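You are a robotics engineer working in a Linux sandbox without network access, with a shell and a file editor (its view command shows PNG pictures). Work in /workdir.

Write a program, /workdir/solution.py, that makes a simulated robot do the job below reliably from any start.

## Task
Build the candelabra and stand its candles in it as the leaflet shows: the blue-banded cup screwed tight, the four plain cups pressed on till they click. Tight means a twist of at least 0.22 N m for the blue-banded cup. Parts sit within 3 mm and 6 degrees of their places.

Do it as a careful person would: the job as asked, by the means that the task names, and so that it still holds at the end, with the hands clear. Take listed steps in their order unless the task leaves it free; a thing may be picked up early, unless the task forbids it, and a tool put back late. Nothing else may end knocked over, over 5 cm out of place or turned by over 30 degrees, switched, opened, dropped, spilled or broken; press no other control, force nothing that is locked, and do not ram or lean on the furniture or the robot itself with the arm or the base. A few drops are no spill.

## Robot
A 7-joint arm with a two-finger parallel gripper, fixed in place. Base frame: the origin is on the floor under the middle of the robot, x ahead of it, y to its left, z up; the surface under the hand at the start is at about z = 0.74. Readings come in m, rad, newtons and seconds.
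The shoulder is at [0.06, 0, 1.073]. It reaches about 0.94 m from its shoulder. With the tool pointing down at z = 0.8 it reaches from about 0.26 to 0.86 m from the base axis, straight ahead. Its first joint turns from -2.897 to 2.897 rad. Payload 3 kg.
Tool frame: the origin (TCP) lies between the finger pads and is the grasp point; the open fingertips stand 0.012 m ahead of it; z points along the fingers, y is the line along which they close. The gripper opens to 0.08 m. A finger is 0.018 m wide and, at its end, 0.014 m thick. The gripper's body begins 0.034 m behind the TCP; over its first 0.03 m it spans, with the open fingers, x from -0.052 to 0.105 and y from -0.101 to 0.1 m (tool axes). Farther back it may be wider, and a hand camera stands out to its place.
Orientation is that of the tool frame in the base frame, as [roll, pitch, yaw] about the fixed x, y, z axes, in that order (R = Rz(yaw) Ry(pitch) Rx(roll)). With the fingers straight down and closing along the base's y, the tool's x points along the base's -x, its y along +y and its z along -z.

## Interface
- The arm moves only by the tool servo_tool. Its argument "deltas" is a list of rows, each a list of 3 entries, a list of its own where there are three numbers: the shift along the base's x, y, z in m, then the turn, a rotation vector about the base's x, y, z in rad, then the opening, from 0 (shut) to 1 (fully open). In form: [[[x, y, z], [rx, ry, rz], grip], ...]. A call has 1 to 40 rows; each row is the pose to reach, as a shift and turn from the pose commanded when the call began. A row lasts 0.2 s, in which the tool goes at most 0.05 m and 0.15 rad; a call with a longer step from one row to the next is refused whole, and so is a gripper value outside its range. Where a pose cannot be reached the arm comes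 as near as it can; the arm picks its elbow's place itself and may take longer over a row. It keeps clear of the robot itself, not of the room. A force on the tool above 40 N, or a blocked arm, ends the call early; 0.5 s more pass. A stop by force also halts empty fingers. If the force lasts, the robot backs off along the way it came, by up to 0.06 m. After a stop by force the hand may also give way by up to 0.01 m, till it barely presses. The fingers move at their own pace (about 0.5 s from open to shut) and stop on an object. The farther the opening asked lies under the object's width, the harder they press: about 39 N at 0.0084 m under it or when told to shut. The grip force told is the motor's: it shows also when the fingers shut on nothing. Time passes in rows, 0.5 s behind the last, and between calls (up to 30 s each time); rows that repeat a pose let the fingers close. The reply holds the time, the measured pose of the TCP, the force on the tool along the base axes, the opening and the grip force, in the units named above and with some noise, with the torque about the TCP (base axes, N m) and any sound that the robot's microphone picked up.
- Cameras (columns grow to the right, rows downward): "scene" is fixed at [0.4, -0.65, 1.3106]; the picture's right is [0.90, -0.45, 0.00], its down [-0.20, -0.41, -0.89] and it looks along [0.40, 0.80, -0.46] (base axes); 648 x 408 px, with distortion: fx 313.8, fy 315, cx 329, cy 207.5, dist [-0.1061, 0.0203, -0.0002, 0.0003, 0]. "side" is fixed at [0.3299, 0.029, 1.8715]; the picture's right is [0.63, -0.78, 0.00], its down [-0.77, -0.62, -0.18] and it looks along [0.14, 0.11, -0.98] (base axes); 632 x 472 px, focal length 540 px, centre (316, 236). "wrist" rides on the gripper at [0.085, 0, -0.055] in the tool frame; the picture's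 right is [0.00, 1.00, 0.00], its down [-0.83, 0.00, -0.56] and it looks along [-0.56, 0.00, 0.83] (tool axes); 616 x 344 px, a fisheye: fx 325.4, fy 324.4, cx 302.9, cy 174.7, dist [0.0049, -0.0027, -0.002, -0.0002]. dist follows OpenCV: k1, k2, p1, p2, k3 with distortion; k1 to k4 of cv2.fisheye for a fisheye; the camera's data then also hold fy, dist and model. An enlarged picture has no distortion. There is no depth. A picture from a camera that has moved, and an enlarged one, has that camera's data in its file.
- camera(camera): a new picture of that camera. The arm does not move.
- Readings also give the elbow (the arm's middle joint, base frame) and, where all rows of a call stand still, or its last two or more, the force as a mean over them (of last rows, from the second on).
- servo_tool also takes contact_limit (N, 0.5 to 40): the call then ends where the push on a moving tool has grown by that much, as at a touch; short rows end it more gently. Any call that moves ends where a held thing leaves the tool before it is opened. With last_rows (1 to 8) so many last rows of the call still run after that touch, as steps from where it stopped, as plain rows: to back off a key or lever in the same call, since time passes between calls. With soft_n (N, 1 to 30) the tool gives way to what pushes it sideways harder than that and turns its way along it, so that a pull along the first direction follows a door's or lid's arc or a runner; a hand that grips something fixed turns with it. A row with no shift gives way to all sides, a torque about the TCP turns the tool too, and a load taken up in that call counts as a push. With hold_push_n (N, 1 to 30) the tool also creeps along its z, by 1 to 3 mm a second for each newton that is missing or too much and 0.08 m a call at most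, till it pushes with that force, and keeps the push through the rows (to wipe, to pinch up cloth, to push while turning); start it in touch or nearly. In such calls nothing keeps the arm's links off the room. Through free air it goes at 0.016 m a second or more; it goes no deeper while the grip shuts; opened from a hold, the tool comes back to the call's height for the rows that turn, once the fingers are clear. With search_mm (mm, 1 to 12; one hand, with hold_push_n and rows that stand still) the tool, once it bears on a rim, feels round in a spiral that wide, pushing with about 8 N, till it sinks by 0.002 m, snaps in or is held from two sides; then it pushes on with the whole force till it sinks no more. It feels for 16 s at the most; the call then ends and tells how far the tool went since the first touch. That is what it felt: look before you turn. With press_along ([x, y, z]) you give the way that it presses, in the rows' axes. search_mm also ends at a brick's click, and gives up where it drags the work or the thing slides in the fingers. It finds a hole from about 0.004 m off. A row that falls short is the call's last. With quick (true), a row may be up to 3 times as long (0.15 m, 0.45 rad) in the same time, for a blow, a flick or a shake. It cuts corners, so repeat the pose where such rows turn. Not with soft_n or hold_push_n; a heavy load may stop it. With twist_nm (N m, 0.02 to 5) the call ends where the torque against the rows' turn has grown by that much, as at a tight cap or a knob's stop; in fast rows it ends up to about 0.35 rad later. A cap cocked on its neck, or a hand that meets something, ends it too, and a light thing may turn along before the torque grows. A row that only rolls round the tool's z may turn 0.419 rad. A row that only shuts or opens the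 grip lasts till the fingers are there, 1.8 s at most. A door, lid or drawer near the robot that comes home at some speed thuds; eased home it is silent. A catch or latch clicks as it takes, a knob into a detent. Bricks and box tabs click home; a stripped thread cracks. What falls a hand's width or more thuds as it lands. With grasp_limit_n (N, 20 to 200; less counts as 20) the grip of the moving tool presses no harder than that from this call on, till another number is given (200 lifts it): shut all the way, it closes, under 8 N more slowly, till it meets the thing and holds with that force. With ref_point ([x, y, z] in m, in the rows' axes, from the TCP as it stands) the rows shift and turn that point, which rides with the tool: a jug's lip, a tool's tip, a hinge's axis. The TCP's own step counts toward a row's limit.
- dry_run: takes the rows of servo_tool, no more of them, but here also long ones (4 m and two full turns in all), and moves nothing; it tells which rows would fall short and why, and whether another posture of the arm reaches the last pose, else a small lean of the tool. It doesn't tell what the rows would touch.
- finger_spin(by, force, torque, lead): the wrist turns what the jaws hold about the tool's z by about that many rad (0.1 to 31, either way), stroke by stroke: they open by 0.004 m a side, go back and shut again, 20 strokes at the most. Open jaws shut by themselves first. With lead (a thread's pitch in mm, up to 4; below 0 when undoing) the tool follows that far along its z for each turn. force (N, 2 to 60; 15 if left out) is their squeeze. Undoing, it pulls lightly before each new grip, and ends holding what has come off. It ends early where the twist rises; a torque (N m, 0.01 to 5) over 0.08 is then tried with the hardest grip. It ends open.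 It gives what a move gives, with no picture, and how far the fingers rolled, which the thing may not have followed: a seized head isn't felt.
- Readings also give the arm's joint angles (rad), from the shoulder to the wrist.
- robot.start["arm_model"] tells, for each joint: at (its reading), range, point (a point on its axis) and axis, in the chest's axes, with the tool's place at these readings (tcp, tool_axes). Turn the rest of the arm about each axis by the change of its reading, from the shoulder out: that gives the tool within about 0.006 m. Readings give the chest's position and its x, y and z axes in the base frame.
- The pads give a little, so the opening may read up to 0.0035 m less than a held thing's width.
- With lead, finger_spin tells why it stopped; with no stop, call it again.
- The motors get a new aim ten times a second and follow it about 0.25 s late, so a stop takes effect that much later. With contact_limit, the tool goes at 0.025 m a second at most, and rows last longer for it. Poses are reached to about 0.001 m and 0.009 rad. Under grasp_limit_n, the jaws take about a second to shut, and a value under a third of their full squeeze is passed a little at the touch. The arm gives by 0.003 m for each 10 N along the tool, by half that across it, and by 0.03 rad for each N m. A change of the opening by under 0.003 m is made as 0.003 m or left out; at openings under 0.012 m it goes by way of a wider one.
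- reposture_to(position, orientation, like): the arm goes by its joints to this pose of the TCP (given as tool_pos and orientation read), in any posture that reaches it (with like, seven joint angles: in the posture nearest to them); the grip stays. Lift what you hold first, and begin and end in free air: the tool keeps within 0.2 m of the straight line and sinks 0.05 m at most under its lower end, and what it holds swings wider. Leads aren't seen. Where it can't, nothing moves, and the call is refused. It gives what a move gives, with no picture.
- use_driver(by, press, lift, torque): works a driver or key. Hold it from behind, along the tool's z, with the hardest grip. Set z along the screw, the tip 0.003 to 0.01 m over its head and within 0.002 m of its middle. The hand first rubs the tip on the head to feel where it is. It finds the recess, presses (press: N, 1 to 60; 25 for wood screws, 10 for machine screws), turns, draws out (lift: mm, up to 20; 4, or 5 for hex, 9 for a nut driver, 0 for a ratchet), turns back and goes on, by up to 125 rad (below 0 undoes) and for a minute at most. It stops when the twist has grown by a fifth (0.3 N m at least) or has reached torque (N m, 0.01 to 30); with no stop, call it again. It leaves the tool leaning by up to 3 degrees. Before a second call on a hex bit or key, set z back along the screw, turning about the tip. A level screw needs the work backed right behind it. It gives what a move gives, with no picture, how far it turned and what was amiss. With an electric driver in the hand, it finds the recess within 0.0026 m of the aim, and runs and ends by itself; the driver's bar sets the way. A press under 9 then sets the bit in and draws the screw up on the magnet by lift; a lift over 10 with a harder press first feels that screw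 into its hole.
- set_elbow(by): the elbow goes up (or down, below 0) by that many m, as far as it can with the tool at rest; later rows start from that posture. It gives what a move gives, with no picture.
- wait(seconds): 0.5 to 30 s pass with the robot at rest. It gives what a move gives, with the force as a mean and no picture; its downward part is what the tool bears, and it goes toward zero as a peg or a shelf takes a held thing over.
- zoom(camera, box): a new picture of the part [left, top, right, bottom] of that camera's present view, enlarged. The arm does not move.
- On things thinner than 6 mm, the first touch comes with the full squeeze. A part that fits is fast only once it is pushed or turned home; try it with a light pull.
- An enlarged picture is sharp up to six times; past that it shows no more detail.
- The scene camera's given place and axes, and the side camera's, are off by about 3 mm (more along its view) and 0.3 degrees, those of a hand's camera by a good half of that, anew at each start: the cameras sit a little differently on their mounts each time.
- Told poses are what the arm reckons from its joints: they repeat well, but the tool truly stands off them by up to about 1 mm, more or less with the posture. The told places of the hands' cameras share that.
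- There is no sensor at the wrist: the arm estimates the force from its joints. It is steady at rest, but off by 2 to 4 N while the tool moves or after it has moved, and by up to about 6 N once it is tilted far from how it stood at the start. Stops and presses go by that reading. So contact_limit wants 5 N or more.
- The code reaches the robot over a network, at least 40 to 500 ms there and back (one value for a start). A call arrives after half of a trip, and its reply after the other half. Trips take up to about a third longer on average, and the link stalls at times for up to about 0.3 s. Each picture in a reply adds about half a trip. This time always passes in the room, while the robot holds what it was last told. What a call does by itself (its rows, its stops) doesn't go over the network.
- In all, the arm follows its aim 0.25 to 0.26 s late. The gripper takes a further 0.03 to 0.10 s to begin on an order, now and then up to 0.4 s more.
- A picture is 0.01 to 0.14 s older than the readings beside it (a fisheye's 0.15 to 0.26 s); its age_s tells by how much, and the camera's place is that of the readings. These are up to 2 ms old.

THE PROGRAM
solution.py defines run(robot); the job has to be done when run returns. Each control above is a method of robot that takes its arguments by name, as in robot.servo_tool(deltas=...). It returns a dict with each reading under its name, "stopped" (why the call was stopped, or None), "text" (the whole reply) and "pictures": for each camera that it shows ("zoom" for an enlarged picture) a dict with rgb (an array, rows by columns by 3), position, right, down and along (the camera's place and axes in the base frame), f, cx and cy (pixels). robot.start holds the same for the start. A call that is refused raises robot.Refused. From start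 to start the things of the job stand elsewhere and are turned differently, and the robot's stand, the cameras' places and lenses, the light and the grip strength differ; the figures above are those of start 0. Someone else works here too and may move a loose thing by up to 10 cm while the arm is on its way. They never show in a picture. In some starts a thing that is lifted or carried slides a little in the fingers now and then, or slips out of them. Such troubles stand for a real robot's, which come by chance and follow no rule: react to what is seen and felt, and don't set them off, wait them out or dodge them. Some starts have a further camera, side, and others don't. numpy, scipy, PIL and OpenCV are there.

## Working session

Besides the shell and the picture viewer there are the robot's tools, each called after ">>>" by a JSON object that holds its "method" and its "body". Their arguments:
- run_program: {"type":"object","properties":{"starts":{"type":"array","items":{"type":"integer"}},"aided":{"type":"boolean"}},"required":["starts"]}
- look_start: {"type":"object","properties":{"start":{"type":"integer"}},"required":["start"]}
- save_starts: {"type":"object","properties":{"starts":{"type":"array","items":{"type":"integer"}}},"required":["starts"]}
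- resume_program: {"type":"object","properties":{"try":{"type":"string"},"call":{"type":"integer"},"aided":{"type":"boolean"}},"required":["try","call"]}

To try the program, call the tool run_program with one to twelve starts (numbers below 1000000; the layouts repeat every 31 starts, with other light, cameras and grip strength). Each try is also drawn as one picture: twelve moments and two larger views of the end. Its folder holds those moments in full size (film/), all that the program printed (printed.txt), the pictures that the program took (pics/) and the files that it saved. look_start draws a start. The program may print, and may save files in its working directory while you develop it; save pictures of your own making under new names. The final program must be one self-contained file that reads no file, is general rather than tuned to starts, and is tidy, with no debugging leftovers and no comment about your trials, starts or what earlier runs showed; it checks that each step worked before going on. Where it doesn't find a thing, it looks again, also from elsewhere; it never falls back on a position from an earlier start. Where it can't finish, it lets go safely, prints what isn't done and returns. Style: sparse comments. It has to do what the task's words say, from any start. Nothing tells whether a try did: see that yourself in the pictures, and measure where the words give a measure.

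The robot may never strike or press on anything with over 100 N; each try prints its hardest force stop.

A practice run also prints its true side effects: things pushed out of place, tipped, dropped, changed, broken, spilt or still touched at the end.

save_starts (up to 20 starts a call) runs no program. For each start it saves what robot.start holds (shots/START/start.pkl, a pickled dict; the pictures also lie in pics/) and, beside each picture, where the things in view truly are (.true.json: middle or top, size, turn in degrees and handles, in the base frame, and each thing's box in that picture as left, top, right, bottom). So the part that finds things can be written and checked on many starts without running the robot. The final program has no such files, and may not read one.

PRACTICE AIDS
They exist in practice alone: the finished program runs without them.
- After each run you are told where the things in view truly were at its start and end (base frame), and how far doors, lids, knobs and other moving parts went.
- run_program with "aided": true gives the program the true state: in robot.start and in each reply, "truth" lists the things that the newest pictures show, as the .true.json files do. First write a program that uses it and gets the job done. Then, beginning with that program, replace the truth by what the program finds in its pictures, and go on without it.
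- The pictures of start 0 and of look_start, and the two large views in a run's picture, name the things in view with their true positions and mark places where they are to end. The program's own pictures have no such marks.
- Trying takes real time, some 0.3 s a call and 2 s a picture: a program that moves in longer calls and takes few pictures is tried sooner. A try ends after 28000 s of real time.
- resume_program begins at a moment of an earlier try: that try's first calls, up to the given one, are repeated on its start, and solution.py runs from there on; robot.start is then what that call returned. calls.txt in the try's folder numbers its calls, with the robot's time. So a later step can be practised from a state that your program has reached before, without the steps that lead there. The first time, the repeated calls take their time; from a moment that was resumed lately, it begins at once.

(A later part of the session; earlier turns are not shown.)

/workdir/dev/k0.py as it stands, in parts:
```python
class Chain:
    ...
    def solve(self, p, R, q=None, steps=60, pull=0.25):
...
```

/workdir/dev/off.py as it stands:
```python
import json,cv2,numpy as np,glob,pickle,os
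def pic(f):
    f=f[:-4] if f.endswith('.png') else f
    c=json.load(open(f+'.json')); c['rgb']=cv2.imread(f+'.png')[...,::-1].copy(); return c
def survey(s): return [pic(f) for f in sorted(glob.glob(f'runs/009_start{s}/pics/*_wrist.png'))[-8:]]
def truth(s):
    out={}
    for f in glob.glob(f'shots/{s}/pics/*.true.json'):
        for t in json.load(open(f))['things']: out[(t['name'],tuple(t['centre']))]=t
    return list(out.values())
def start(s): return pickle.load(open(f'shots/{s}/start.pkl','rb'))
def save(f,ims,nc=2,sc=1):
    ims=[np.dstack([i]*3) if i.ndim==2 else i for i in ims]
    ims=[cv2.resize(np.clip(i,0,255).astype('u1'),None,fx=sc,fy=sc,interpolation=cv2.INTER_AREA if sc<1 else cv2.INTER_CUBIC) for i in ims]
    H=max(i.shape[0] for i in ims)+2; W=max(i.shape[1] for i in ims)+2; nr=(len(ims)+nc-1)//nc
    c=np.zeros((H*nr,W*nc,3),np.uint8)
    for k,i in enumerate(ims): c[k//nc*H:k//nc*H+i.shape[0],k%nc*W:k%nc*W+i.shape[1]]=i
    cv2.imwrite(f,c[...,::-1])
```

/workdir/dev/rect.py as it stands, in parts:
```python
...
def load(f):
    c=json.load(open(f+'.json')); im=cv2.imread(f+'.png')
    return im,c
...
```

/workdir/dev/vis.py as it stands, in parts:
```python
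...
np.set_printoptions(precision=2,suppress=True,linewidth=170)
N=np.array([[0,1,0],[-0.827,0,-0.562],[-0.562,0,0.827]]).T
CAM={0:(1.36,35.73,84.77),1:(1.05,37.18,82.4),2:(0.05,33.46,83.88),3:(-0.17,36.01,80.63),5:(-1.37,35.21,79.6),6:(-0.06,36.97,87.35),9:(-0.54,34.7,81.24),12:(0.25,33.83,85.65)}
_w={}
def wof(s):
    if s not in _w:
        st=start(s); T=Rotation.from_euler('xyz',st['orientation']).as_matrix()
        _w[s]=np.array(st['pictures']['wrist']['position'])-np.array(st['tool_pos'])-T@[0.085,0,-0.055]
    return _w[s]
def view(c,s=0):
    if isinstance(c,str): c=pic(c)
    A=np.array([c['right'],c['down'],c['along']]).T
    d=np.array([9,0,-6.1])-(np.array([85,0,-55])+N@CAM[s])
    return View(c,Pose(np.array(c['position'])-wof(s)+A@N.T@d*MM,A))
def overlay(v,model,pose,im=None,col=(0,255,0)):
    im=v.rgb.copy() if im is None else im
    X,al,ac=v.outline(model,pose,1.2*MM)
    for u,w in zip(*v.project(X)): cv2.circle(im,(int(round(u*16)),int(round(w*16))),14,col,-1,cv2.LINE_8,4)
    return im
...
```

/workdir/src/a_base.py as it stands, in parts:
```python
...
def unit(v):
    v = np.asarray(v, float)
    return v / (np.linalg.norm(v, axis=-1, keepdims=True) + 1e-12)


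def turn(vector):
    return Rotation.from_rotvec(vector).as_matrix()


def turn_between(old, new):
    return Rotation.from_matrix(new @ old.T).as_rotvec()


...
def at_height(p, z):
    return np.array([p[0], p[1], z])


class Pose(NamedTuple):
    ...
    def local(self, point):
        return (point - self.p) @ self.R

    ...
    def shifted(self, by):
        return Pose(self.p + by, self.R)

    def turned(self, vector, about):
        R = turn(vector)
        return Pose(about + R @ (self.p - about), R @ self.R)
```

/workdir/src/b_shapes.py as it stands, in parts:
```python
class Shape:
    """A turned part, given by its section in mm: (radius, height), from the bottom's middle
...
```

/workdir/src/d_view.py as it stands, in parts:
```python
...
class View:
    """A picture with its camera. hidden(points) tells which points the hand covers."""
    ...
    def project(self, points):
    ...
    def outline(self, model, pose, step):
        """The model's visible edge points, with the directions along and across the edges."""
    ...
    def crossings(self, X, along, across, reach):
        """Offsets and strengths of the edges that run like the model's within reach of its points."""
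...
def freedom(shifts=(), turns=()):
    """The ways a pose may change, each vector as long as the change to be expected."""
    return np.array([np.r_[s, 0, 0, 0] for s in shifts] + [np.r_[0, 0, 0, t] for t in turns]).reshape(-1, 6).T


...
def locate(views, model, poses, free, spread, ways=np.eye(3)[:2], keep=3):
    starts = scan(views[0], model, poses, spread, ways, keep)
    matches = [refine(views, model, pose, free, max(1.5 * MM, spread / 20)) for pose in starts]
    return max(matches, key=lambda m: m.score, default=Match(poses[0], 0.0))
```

>>> {"method": "run_program", "body": {"starts": [0], "aided": true}}

```text
start 0: the program ran to its end; ended at 161 s after 149 calls; force stops 0; side effects: none; picture: runs/012_start0/film.png
truly, at the start (base frame, m): candelabra foot middle [0.506, 0.229, 0.834], turned 52.0 degrees; china stem middle [0.679, -0.179, 0.775], turned -27.0 degrees; brass collar middle [0.274, 0.164, 0.747], turned -10.0 degrees; four-armed branch middle [0.582, 0.012, 0.765], turned -48.0 degrees; china ball middle [0.428, 0.095, 0.756], turned 6.0 degrees; drip pan middle [0.175, 0.404, 0.765], turned -45.0 degrees; blue taper candle middle [0.793, 0.054, 0.796], turned -48.0 degrees; drip pan middle [0.237, 0.343, 0.765], turned -45.0 degrees; blue taper candle middle [0.828, 0.014, 0.796], turned -48.0 degrees; drip pan middle [0.298, 0.281, 0.765], turned -45.0 degrees; blue taper candle middle [0.863, -0.025, 0.796], turned -48.0 degrees; drip pan middle [0.261, 0.429, 0.765], turned -45.0 degrees; blue taper candle middle [0.722, 0.133, 0.796], turned -48.0 degrees; drip pan middle [0.323, 0.367, 0.765], turned -45.0 degrees; cream taper candle middle [0.757, 0.093, 0.796], turned -48.0 degrees; plain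 brass cup middle [0.383, 0.588, 0.754], turned 131.0 degrees
truly, at the end (base frame, m): candelabra foot middle [0.506, 0.229, 0.834], turned 52.0 degrees; china stem middle [0.679, -0.179, 0.775], turned -27.0 degrees; brass collar middle [0.274, 0.164, 0.747], turned -10.0 degrees; four-armed branch middle [0.582, 0.012, 0.765], turned -48.0 degrees; china ball middle [0.428, 0.095, 0.756], turned 6.0 degrees; drip pan middle [0.175, 0.404, 0.765], turned -45.0 degrees; blue taper candle middle [0.793, 0.054, 0.796], turned -48.0 degrees; drip pan middle [0.237, 0.343, 0.765], turned -45.0 degrees; blue taper candle middle [0.828, 0.014, 0.796], turned -48.0 degrees; drip pan middle [0.298, 0.281, 0.765], turned -45.0 degrees; blue taper candle middle [0.863, -0.025, 0.796], turned -48.0 degrees; drip pan middle [0.261, 0.429, 0.765], turned -45.0 degrees; blue taper candle middle [0.722, 0.133, 0.796], turned -48.0 degrees; drip pan middle [0.323, 0.367, 0.765], turned -45.0 degrees; cream taper candle middle [0.757, 0.093, 0.796], turned -48.0 degrees; plain brass cup middle [0.383, 0.588, 0.754], turned 131.0 degrees
STOP : [-0.1588, 0.0591, 1.3082]
out of reach, approached as far as the arm can: row 5 (row 5: the arm would meet the robot's body; short by 0.033 m and 0.
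STOP : [-0.1588, 0.0591, 1.3082]
out of reach, approached as far as the arm can: row 1 (row 1: the arm would meet the robot's body; short by 0.033 m and 0.
STOP : [-0.1588, 0.0591, 1.3082]
out of reach, approached as far as the arm can: row 1 (row 1: the arm would meet the robot's body; short by 0.03 m and 0.0
STOP : [-0.1581, 0.059, 1.3089]
out of reach, approached as far as the arm can: row 1 (row 1: the arm would meet the robot's body; short by 0.039 m and 0.0
STOP : [-0.1581, 0.059, 1.3089]
out of reach, approached as far as the arm can: row 1 (row 1: the arm would meet the robot's body; short by 0.031 m and 0.0
STOP : [-0.1581, 0.059, 1.3089]
out of reach, approached as far as the arm can: row 1 (row 1: the arm would meet the robot's body; short by 0.037 m and 0.0
```

```bash
cd /workdir; cat > dev/cal.py <<'E'
exec(open('dev/vis.py').read())
log=pickle.load(open('runs/012_start0/cal.pkl','rb'))
def views(name): return [view(c) for n,k,X,ps,c in log if n==name]
def bundle(vs,sec,rings,pose,gauge,seen=(0,1e9),reaches=(2,2,1.5,1,1,.7,.5,.5,.4,.4),turns=False,fscale=False,fixh=()):
    sec=np.array(sec,float); n=len(sec); sec0=sec.copy()
    for reach in reaches:
        m=Shape(sec,rings,seen); Js=[];os_=[];ws=[]
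        for v in vs:
            X,al,ac=v.outline(m,pose,0.8*MM)
            if len(X)<8: continue
            o,st=v.crossings(X,al,ac,2*reach*MM); o/=MM; pull=st*np.exp(-.5*(o/reach)**2); k=pull.argmax(1); i=np.arange(len(X)); o=o[i,k]; w=pull[i,k]
            L=pose.local(X)/MM; r=np.hypot(L[:,0],L[:,1]); a=ac@pose.R; jr=(a[:,:2]*L[:,:2]).sum(1)/r; jh=a[:,2]
            P=np.c_[r,L[:,2]]; A=sec[:-1]; D=sec[1:]-A; t=np.clip(((P[:,None]-A)*D).sum(2)/(D*D).sum(1),0,1); j=np.linalg.norm(P[:,None]-A-t[...,None]*D,axis=2).argmin(1); t=t[i,j]
            J=np.zeros((len(X),2*n+7)); J[i,2*j]=jr*(1-t); J[i,2*j+2]+=jr*t; J[i,2*j+1]=jh*(1-t); J[i,2*j+3]+=jh*t
            J[:,-7:-4]=ac; J[:,-4:-1]=np.cross(X-pose.p,ac)/MM*turns*0.02
            d=v.camera.local(X)/MM; J[:,-1]=((d*[1,1,0])@v.camera.R.T*ac).sum(1)*0.01*fscale
            Js.append(J);os_.append(o);ws.append(w)
        J=np.vstack(Js);o=np.hstack(os_);w=np.hstack(ws)
        pr=np.r_[np.tile([.3,1.5],n),[.01]*7]; pr[2*gauge+1]=1e5
        for k in fixh: pr[2*k+1]=1e5
        x=np.linalg.solve(J.T@(J*w[:,None])+np.diag(pr),J.T@(w*o))
        sec+=x[:-7].reshape(-1,2); sec[:,0]=np.maximum(sec[:,0],0); sec[:,1]=np.maximum(sec[:,1],0); pose=pose.turned(x[-4:-1]*0.02,pose.p).shifted(x[-7:-4]*MM)
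        for v in vs: v.f*=1+0.01*x[-1]; v.fy=v.f
    use=(np.abs(J[:,:-7:2])*w[:,None]).sum(0)
    print('pos',pose.p/MM,'lean %.1f rms %.3f'%(pose.lean/DEG,np.sqrt((w*o*o).sum()/w.sum())),' '.join('(%.2f,%.2f)'%tuple(s)+('' if u>5 else '?') for s,u in zip(sec,use)))
    return Shape(sec,rings,seen),pose
E
cat > dev/t1.py <<'E'
exec(open('dev/cal.py').read())
for n,k,X,(p,R),c in log[::7]:
    A=np.array([c['right'],c['down'],c['along']]).T; print(n,(np.array(c['position'])-p-R@[.085,0,-.055])/MM,'world',turn_between(R@N,A)/MM,'tool',R.T@turn_between(R@N,A)/MM)
ims=[]
for name,m,p,g in (('hub',HUB,[0.582,0.012,0.755],3),('collar',COLLAR,[0.274,0.164,0.74],6),('pan',PAN,[0.237,0.343,0.76],3),('stem',STEM,[0.679,-0.179,0.74],10),('ball',BALL,[0.428,0.095,0.74],7)):
    vs=views(name); f0=vs[0].f; print(name)
    rings=[i for i,s in enumerate(m.section) if any(np.allclose(s,r) for r in m.rings)]
    sh,ps=bundle(vs,m.section/MM*([1.04,1] if name in('stem','ball') else 1),rings,Pose(np.array(p)),g,fscale=name=='hub'); print('f',vs[0].f/f0)
    ims+=[overlay(vs[i],sh,ps) for i in (1,4,5)]
save('dev/t.png',ims,6,.55)
E
python dev/t1.py
```

```text
collar [ 0.67  0.75 -1.33] world [-0.71 -0.94  0.67] tool [-0.31 -1.14 -0.67]
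ball [ 0.57  0.67 -1.27] world [-2.33 -2.43 -0.06] tool [-1.78 -2.87  0.06]
hub [ 1.17  1.04 -1.37] world [-2.15 -0.2  -0.89] tool [-0.15 -2.16  0.88]
seat [ 0.49  0.87 -1.3 ] world [-1.69 -2.22 -0.24] tool [-2.37 -1.47  0.24]
stem [ 0.65  1.26 -1.17] world [-1.75 -1.86  0.1 ] tool [-1.39 -2.14 -0.1 ]
rod [ 1.18  0.99 -1.17] world [-1.97 -1.3  -0.69] tool [-0.26 -2.34  0.69]
cup [ 0.65  0.84 -1.17] world [-0.54 -1.75 -0.64] tool [-0.38 -1.79  0.64]
blue [ 0.89  0.82 -0.9 ] world [-0.42 -0.6  -0.9 ] tool [-0.23  0.7   0.9 ]
candle [ 0.75  0.65 -1.2 ] world [-1.3  -1.19 -0.34] tool [0.91 1.5  0.34]
hub
pos [582.09  13.68 756.09] lean 0.0 rms 0.122 (4.30,1.20)? (5.50,0.00)? (12.91,0.00) (12.98,30.00) (5.63,30.05) (4.44,28.76) (0.62,1.25)?
f 1.0012470362433157
collar
pos [272.8  165.53 742.73] lean 0.0 rms 0.114 (4.50,1.00)? (5.50,0.00)? (15.65,0.00) (15.92,4.89) (13.00,7.00)? (15.48,12.45) (15.86,14.00) (5.11,15.60) (4.48,13.16) (4.74,1.00)?
f 1.0
pan
pos [235.31 342.26 760.84] lean 0.0 rms 0.150 (4.20,0.00)? (20.47,0.04)? (27.39,6.85) (27.71,10.00) (19.99,6.29) (4.58,4.50) (3.83,0.01)?
f 1.0
stem
pos [ 678.32 -177.28  740.63] lean 0.0 rms 0.201 (4.68,1.50)? (6.24,0.00)? (17.89,1.49) (16.68,8.02) (21.91,22.27) (25.14,34.46) (28.05,47.36) (26.50,54.32) (23.63,59.29) (13.04,66.16) (13.06,70.00) (5.88,70.65) (4.62,68.68) (3.53,1.50)?
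f 1.0
ball
pos [427.52  96.79 741.36] lean 0.0 rms 0.191 (4.68,0.00)? (9.62,0.00)? (12.52,1.83) (14.67,4.20) (16.37,6.75) (17.09,8.87) (17.86,13.01) (18.29,16.00) (17.94,19.83) (17.11,23.15) (15.92,24.67) (14.01,28.64) (13.02,29.79) (10.02,32.14) (4.59,30.97) (3.06,0.00)?
f 1.0
```

View /workdir/dev/t.png

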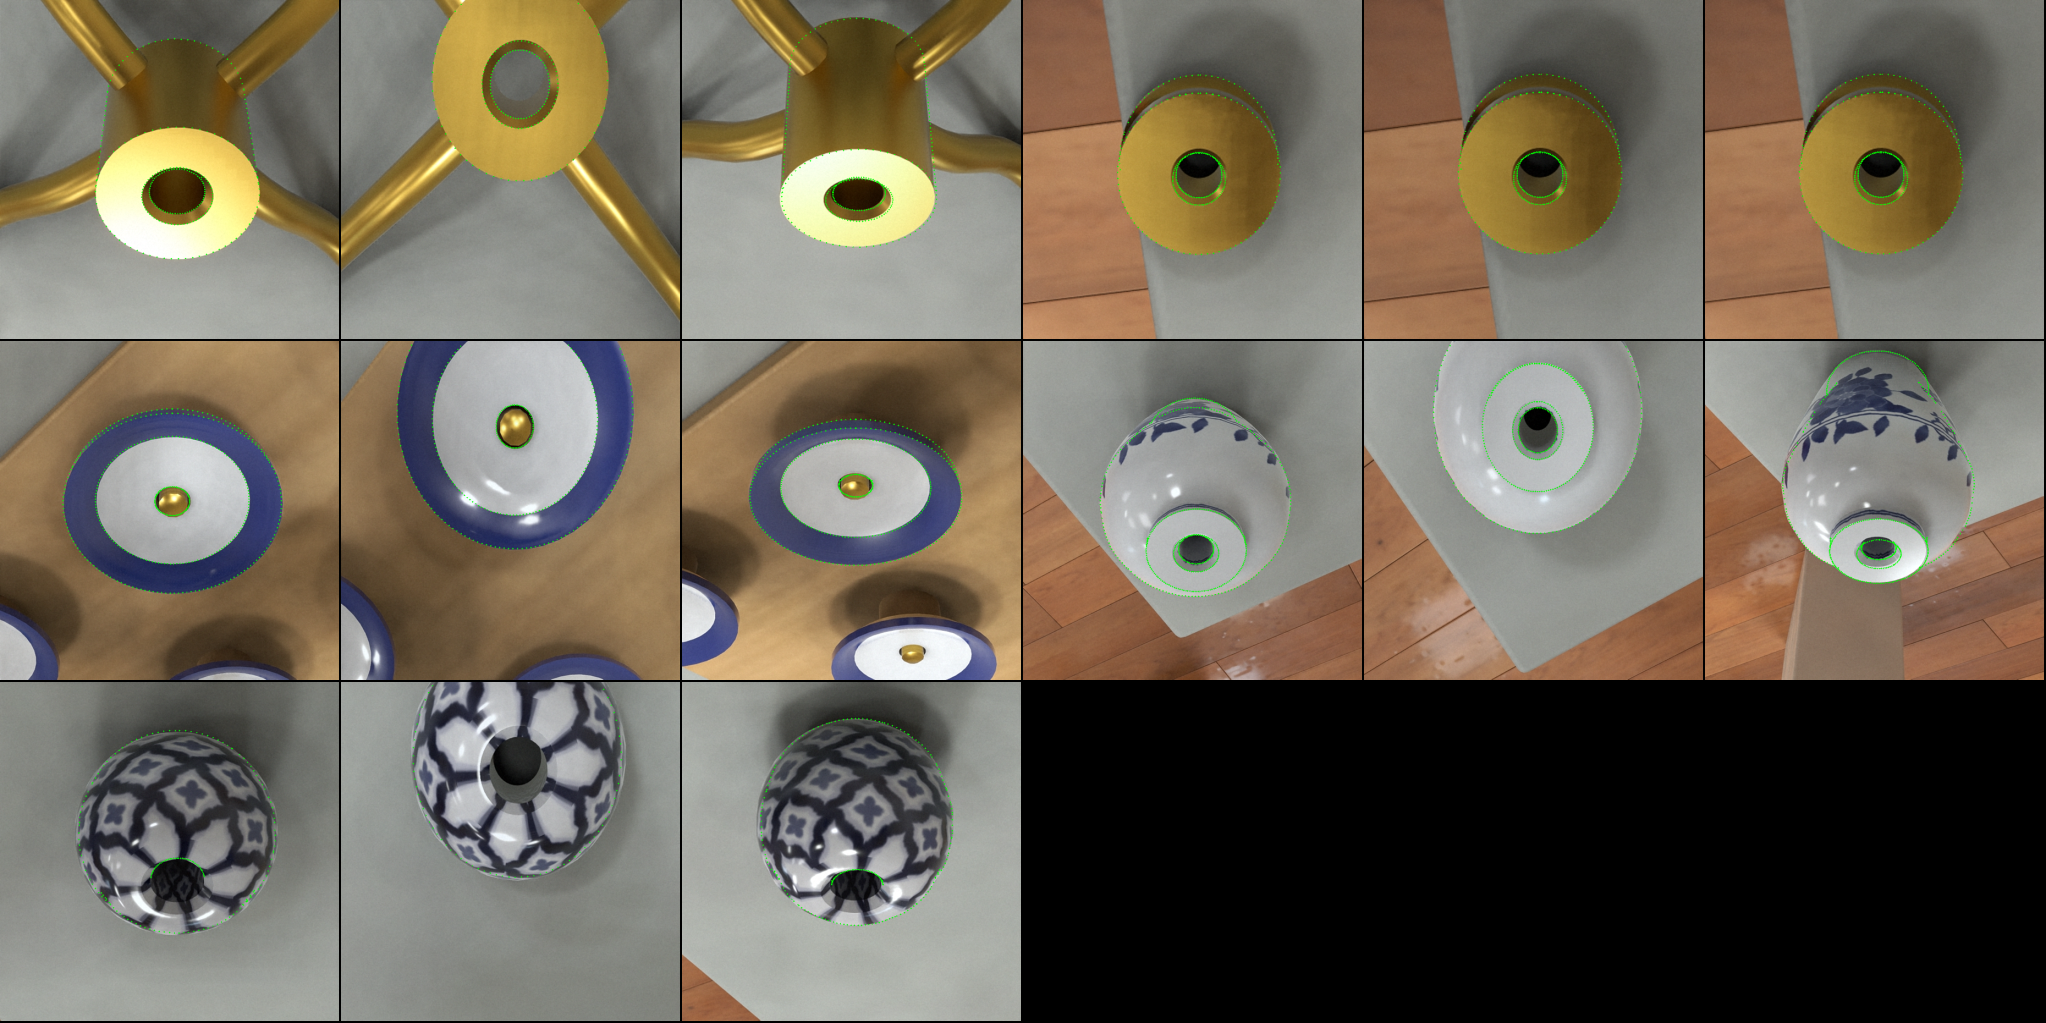

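```bash
cd /workdir
cat > dev/t1.py <<'E'
exec(open('dev/vis.py').read())
from scipy.optimize import least_squares
PAN=Shape([(4.5,0),(20,0),(27.5,7),(27.7,10),(20,6.3),(4.6,4.5),(4.5,0)],rings=(3,4))
for s in (0,1,2,3,5,6,9,12):
    CAM[s]=N.T@(np.array([9,0,-6.1])-[85,0,-55])
    obs=[]
    for c in survey(s):
        v=view(c,s)
        for t in truth(s):
            if t['name']=='drip pan': m,p=PAN,np.array(t['centre'])-[0,0,.005]
            elif 'collar' in t['name']: m,p=COLLAR,np.array(t['centre'])-[0,0,.007]
            elif 'foot' in t['name']: m,p=FOOT,at_height(t['centre'],.74)
            else: continue
            u,w=v.project(p)
            if not(30<u<580 and 30<w<230): continue
            r=locate([v],m,[Pose(p)],XY,15*MM)
            if r.score>0.6: obs.append((v.camera,p,r.pose.p))
    def res(x):
        out=[]
        for cam,p,q in obs:
            d=cam.local(q); d=d/d[2]*[1+x[0],1+x[0],1]; c2=cam@Pose(x[1:4]*MM,turn(x[4:7]*MM)); ray=c2.R@d
            out+=list((c2.p+ray*(p[2]-c2.p[2])/ray[2]-p)[:2]/MM)
        return np.r_[out,x[4:7]/3,x[1:4]/10]
    a=least_squares(lambda x:res(np.r_[0,x]),np.zeros(6),loss='soft_l1')
    print(s,len(obs),'raw rms %.2f'%np.std(res(np.zeros(7))),'cam shift',a.x[:3],'rot',a.x[3:],'rms %.2f'%np.std(a.fun))
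E
python dev/t1.py
```

```text
0 17 raw rms 1.69 cam shift [0.03 1.34 0.69] rot [-1.11 -2.76 -2.57] rms 0.46
1 15 raw rms 1.31 cam shift [ 0.64 -2.28  3.84] rot [ 0.03 -0.24 -1.84] rms 0.52
2 12 raw rms 3.05 cam shift [0.91 5.1  2.08] rot [-0.18  0.46 -1.69] rms 0.39
3 10 raw rms 0.55 cam shift [ 0.56 -0.29  2.77] rot [ 0.1  -0.13 -0.4 ] rms 0.36
5 10 raw rms 1.59 cam shift [1.76 0.5  3.74] rot [-0.36 -0.16  0.96] rms 0.25
6 10 raw rms 1.58 cam shift [ 0.6  -2.02 -3.82] rot [ 0.3   0.11 -1.31] rms 0.32
9 12 raw rms 1.35 cam shift [1.46 2.27 4.14] rot [ 0.4   0.37 -0.88] rms 0.41
12 12 raw rms 1.78 cam shift [ 0.41  3.27 -1.16] rot [-0.12 -0.06 -0.55] rms 0.31
```

```bash
cd /workdir; python - <<'E'
s=open('dev/vis.py').read()
s=s.replace("d=np.array([9,0,-6.1])-(np.array([85,0,-55])+N@CAM[s])","d=np.array([7.4,0.3*(s==0),-5.0])-(np.array([85,0,-55])+N@CAM[s])")
s=s.replace("""        _w[s]=np.array(st['pictures']['wrist']['position'])-np.array(st['tool_pos'])-T@[0.085,0,-0.055]
""","""        c=st['pictures']['wrist']; _w[s]=np.array(c['position'])-np.array(st['tool_pos'])-T@[0.085,0,-0.055]
        _r[s]=turn(-turn_between(T@N,np.array([c['right'],c['down'],c['along']]).T))
        if s==0: _w[s]=np.array([.8,.87,-1.2])*MM; _r[s]=turn(np.array([1.5,1.4,.4])*MM)
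""").replace("_w={}","_w={}; _r={}").replace("A=np.array([c['right'],c['down'],c['along']]).T\n    d=","wof(s); A=_r[s]@np.array([c['right'],c['down'],c['along']]).T\n    d=")
s=s.replace("N=np.array([[0,1,0],[-0.827,0,-0.562],[-0.562,0,0.827]]).T","N=np.array([[0,1,0],unit([-125,0,-85]),unit([-85,0,125])]).T")
open('dev/vis.py','w').write(s)
E
cat > dev/t1.py <<'E'
exec(open('dev/cal.py').read())
d=np.array([7.4,0.3,-5.0])-(np.array([85,0,-55])+N@CAM[0]); print(d)
cam=Pose((np.array([85,0,-55])+d)*MM,N)
for f,pts in (('013',dict(A=(171,334),B=(278,135),B2=(290,128),C=(435,132),D=(331,332),E=(190,338),F=(275,490),G=(402,488))),('014',dict(A=(460,331),B=(352,137),B2=(340,128),C=(200,130),D=(300,328),E=(442,335),F=(353,485),G=(229,481)))):
    v=View(pic(f'runs/009_start0/pics/{f}_zoom'),cam)
    for k,(u,w) in pts.items():
        r=v.ray(np.array(u*1.),np.array(w*1.)); t=(0.0088-v.eye[0])/r[0] if k[0] in 'ABCD' else (-0.0058-v.eye[2])/r[2]
        print(k,(v.eye+r*t)/MM,end=' ')
    print()
ims=[]
for name in ('seat','rod','cup','blue','candle'):
    vs=views(name); ims+=[vs[i].rgb for i in (1,2,4,5)]
save('dev/t.png',ims,5,.62)
E
python dev/t1.py
```

```text
[-0.39 -1.06 -0.01]
A [  8.8  -48.97  -5.83] B [  8.8  -48.77   8.8 ] B2 [  8.8  -48.21   9.4 ] C [  8.8  -38.35   9.06] D [  8.8  -39.67  -5.7 ] E [  8.36 -48.01  -5.8 ] F [ -8.48 -47.79  -5.8 ] G [ -8.23 -39.44  -5.8 ] 
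A [ 8.8  49.4  -5.86] B [ 8.8  49.31  8.61] B2 [ 8.8  48.83  9.38] C [ 8.8  39.2   9.21] D [ 8.8  39.98 -5.67] E [ 8.3  48.53 -5.8 ] F [-8.62 48.26 -5.8 ] G [-8.12 39.9  -5.8 ] 
```

View /workdir/dev/t.png

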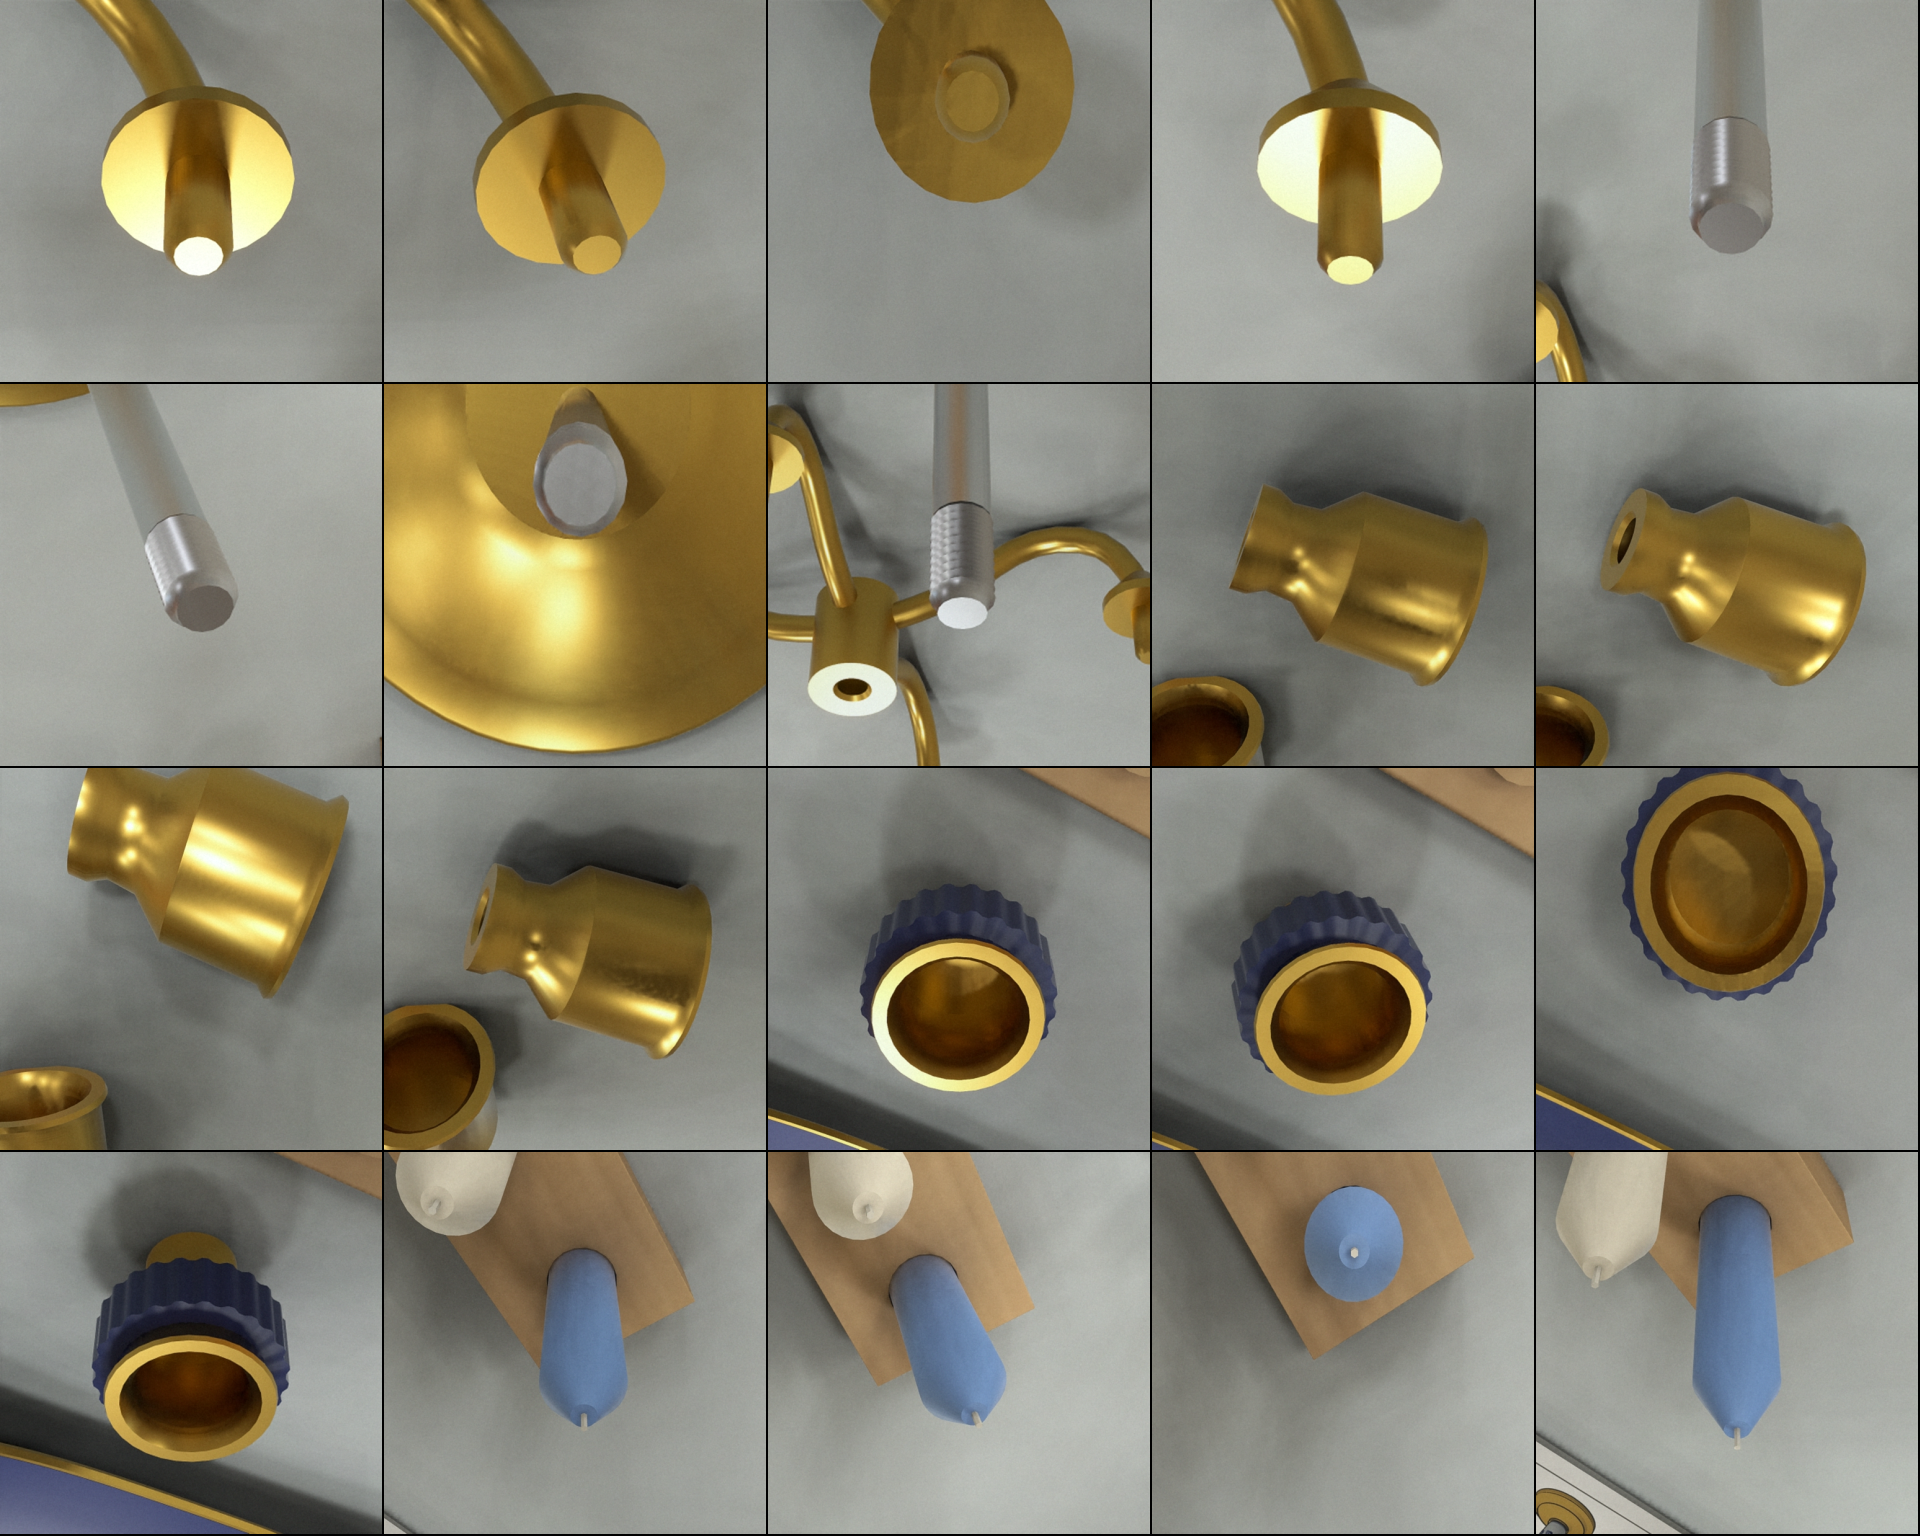

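```bash
cd /workdir; sed -i 's/0.3\*(s==0)/0.05/' dev/vis.py; cat > dev/t1.py <<'E'
exec(open('dev/cal.py').read())
P='runs/004_start0/pics/'; Q='runs/011_start0/pics/'
lie=turn(UP*131*DEG)@turn([0,87*DEG,0])
J=dict(
hub=([(4.4,1.2),(5.6,0),(13,0),(13,30),(5.6,30),(4.4,28.8),(4.4,1.2)],(3,4,5),[0.582,0.012,0.755],3,[]),
collar=([(4.4,1.2),(5.6,0),(16,0),(16,4),(13,7),(16,10),(16,14),(5.6,14),(4.4,12.8),(4.4,1.2)],(6,7,8),[0.274,0.164,0.74],6,[P+'051',P+'056',Q+'045']),
pan=([(4.5,0),(12,0),(27.7,7),(27.7,10),(20,6.3),(4.5,4.5),(4.5,0)],(3,4,5),[0.237,0.343,0.76],3,[]),
stem=([(4.5,1.5),(6,0),(17.8,0),(18,4),(19,10),(21.5,19),(24,28),(26.5,37),(28,46),(27.2,53),(23.6,59.5),(18,63.5),(13,66),(13,70),(6,70),(4.6,68.6),(4.5,1.5)],(13,14,15),[0.679,-0.179,0.74],13,[P+'004',P+'009',Q+'011']),
ball=([(4.5,1.5),(6,0),(10,0.3),(14,3.5),(17,8.5),(18.5,16),(17,23.5),(14,28.5),(10,31.7),(6,32),(4.5,30.5),(4.5,1.5)],(10,),[0.428,0.095,0.74],5,[P+'041',P+'046',Q+'114']),
seat=([(0,14),(4,14),(12,18),(12,20),(4,20),(3.8,33),(2.6,35),(0,35)],(3,6),[0.6409,-0.0534,0.755],3,[]),
rod=([(0,0),(3.8,0),(3.8,173),(4,174),(4,187.5),(3,189),(0,189)],(3,5),[0.506,0.229,0.74],5,[P+'035']),
cup=([(4.2,10),(4.2,1),(5.2,0),(9.3,0),(9,3),(8,7),(8.5,11),(13.5,17),(14,34.5),(15.5,36.5),(15.5,38),(12,38),(11.3,18),(0,18),(0,10)],(3,7,10,11),np.array([0.383,0.588,0.754])-lie[:,2]*0.019,10,[P+'071',P+'076']),
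blue=([(0,0),(9.3,0),(9,3),(8,7),(8.5,11),(13.5,17),(17.3,18),(17.3,31),(14,31),(14,34.5),(15.5,36.5),(15.5,38),(12.5,38),(11.3,18),(0,18)],(7,11,12),[0.2463,0.5958,0.74],11,[P+'082']),
candle=([(0,0),(10.5,0),(10.5,20),(10.5,85),(2.8,100),(0,100)],(4,),[0.722,0.133,0.746],4,[]),
foot=([(0,0),(63,0),(63,5),(20,20),(20,26),(0,26)],(4,),[0.506,0.229,0.74],4,[P+'034',P+'036',Q+'037',Q+'070']))
ims=[]
for name in sys.argv[1:]:
    sec,rings,p,g,ex=J[name]; vs=([] if name in('collar','foot') else views(name))+[view(f+'_zoom') for f in ex]; print(name,end=' ')
    seen=(170,200) if name=='rod' else (22,101) if name=='candle' else (0,999)
    p0=Pose(np.array(p),lie if name=='cup' else np.eye(3))
    if name=='cup': p0=locate(vs,Shape(sec,rings),[p0],freedom(np.eye(3)*5*MM,np.eye(3)*0.1),8*MM).pose; print(p0.p,p0.axis)
    if name in('seat','blue'): p0=locate(vs,Shape(sec,rings),[p0],XY,4*MM).pose
    sh,ps=bundle(vs,sec,rings,p0,g,seen,reaches=(1.5,1,1,.7,.7,.5,.5,.4,.4),turns=name=='cup')
    ims+=[overlay(vs[i],sh,ps) for i in ((1,-1) if len(vs)<6 else (1,5))]
save('dev/t.png',ims,5,.62)
E
python dev/t1.py hub collar pan stem ball seat rod cup blue candle foot
```

```text
hub pos [581.8   12.29 754.92] lean 0.0 rms 0.132 (4.40,1.20)? (5.60,0.00)? (12.91,0.00) (12.98,30.00) (5.63,30.05) (4.45,28.72) (1.04,1.24)?
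collar pos [273.91 164.05 736.59] lean 0.0 rms 0.235 (4.40,1.20)? (5.60,0.00)? (15.42,0.00) (16.19,4.63) (13.00,7.00)? (16.32,12.72) (16.34,14.00) (5.61,14.99) (4.60,13.28) (2.72,1.22)?
pan pos [236.47 342.51 759.53] lean 0.0 rms 0.161 (4.50,0.00)? (12.00,0.00)? (27.45,6.97) (27.70,10.00) (19.99,6.29) (4.58,4.52) (3.80,0.01)?
stem pos [ 678.36 -178.77  739.35] lean 0.0 rms 0.186 (4.50,1.50)? (6.00,0.00)? (17.87,1.54) (19.51,6.32) (18.79,10.71) (21.81,19.52) (23.84,27.99) (25.96,37.27) (28.07,47.03) (26.52,54.05) (23.63,59.16) (18.93,63.29) (13.43,66.53) (13.04,70.00) (6.05,70.21) (4.64,68.54) (3.32,1.50)?
ball pos [427.62  95.26 740.57] lean 0.0 rms 0.187 (4.50,1.50)? (6.00,0.00)? (10.00,0.30)? (15.54,4.35) (17.15,7.92) (18.27,16.00) (17.33,22.06) (13.67,28.39) (10.09,31.40) (6.38,31.87) (4.55,30.16) (2.49,1.51)?
seat pos [640.47 -53.12 755.22] lean 0.0 rms 0.162 (0.00,14.00)? (4.00,14.00)? (11.73,16.81) (11.92,20.00) (3.90,20.17) (4.05,32.37) (2.84,35.09) (0.00,35.00)?
rod pos [505.07 228.93 739.74] lean 0.0 rms 0.151 (0.00,0.00)? (3.63,0.00)? (3.89,173.03) (3.99,175.31) (3.95,186.63) (3.01,189.00) (0.00,189.00)?
cup [0.4  0.57 0.75] [-0.66  0.75  0.03]
pos [404.8  572.61 754.86] lean 90.6 rms 0.310 (4.42,10.00)? (2.69,0.00) (4.92,0.05)? (9.21,1.52) (9.33,2.92)? (8.03,7.09) (8.58,14.66) (12.93,17.27) (14.51,35.59) (15.16,36.23) (14.69,38.00) (11.93,38.09) (12.76,18.03) (0.00,18.00)? (0.00,10.00)?
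blue pos [242.32 598.71 739.24] lean 0.0 rms 0.208 (0.00,0.00)? (9.05,0.00) (9.59,2.62) (8.05,6.75) (8.81,10.89)? (13.57,16.99)? (17.70,18.87) (18.00,31.10) (13.65,31.06)? (14.20,34.96) (15.75,37.62) (15.73,38.00) (12.73,38.72) (7.27,18.13)? (0.00,18.00)?
candle pos [721.59 132.69 745.83] lean 0.0 rms 0.155 (0.00,0.00)? (10.50,0.00)? (10.58,20.00) (10.45,85.78) (2.98,100.00) (0.00,100.00)?
foot pos [505.32 228.08 740.03] lean 0.0 rms 0.201 (0.00,0.00)? (60.45,2.23)? (62.78,4.48) (19.43,20.52) (19.95,26.00) (0.00,26.00)?
```

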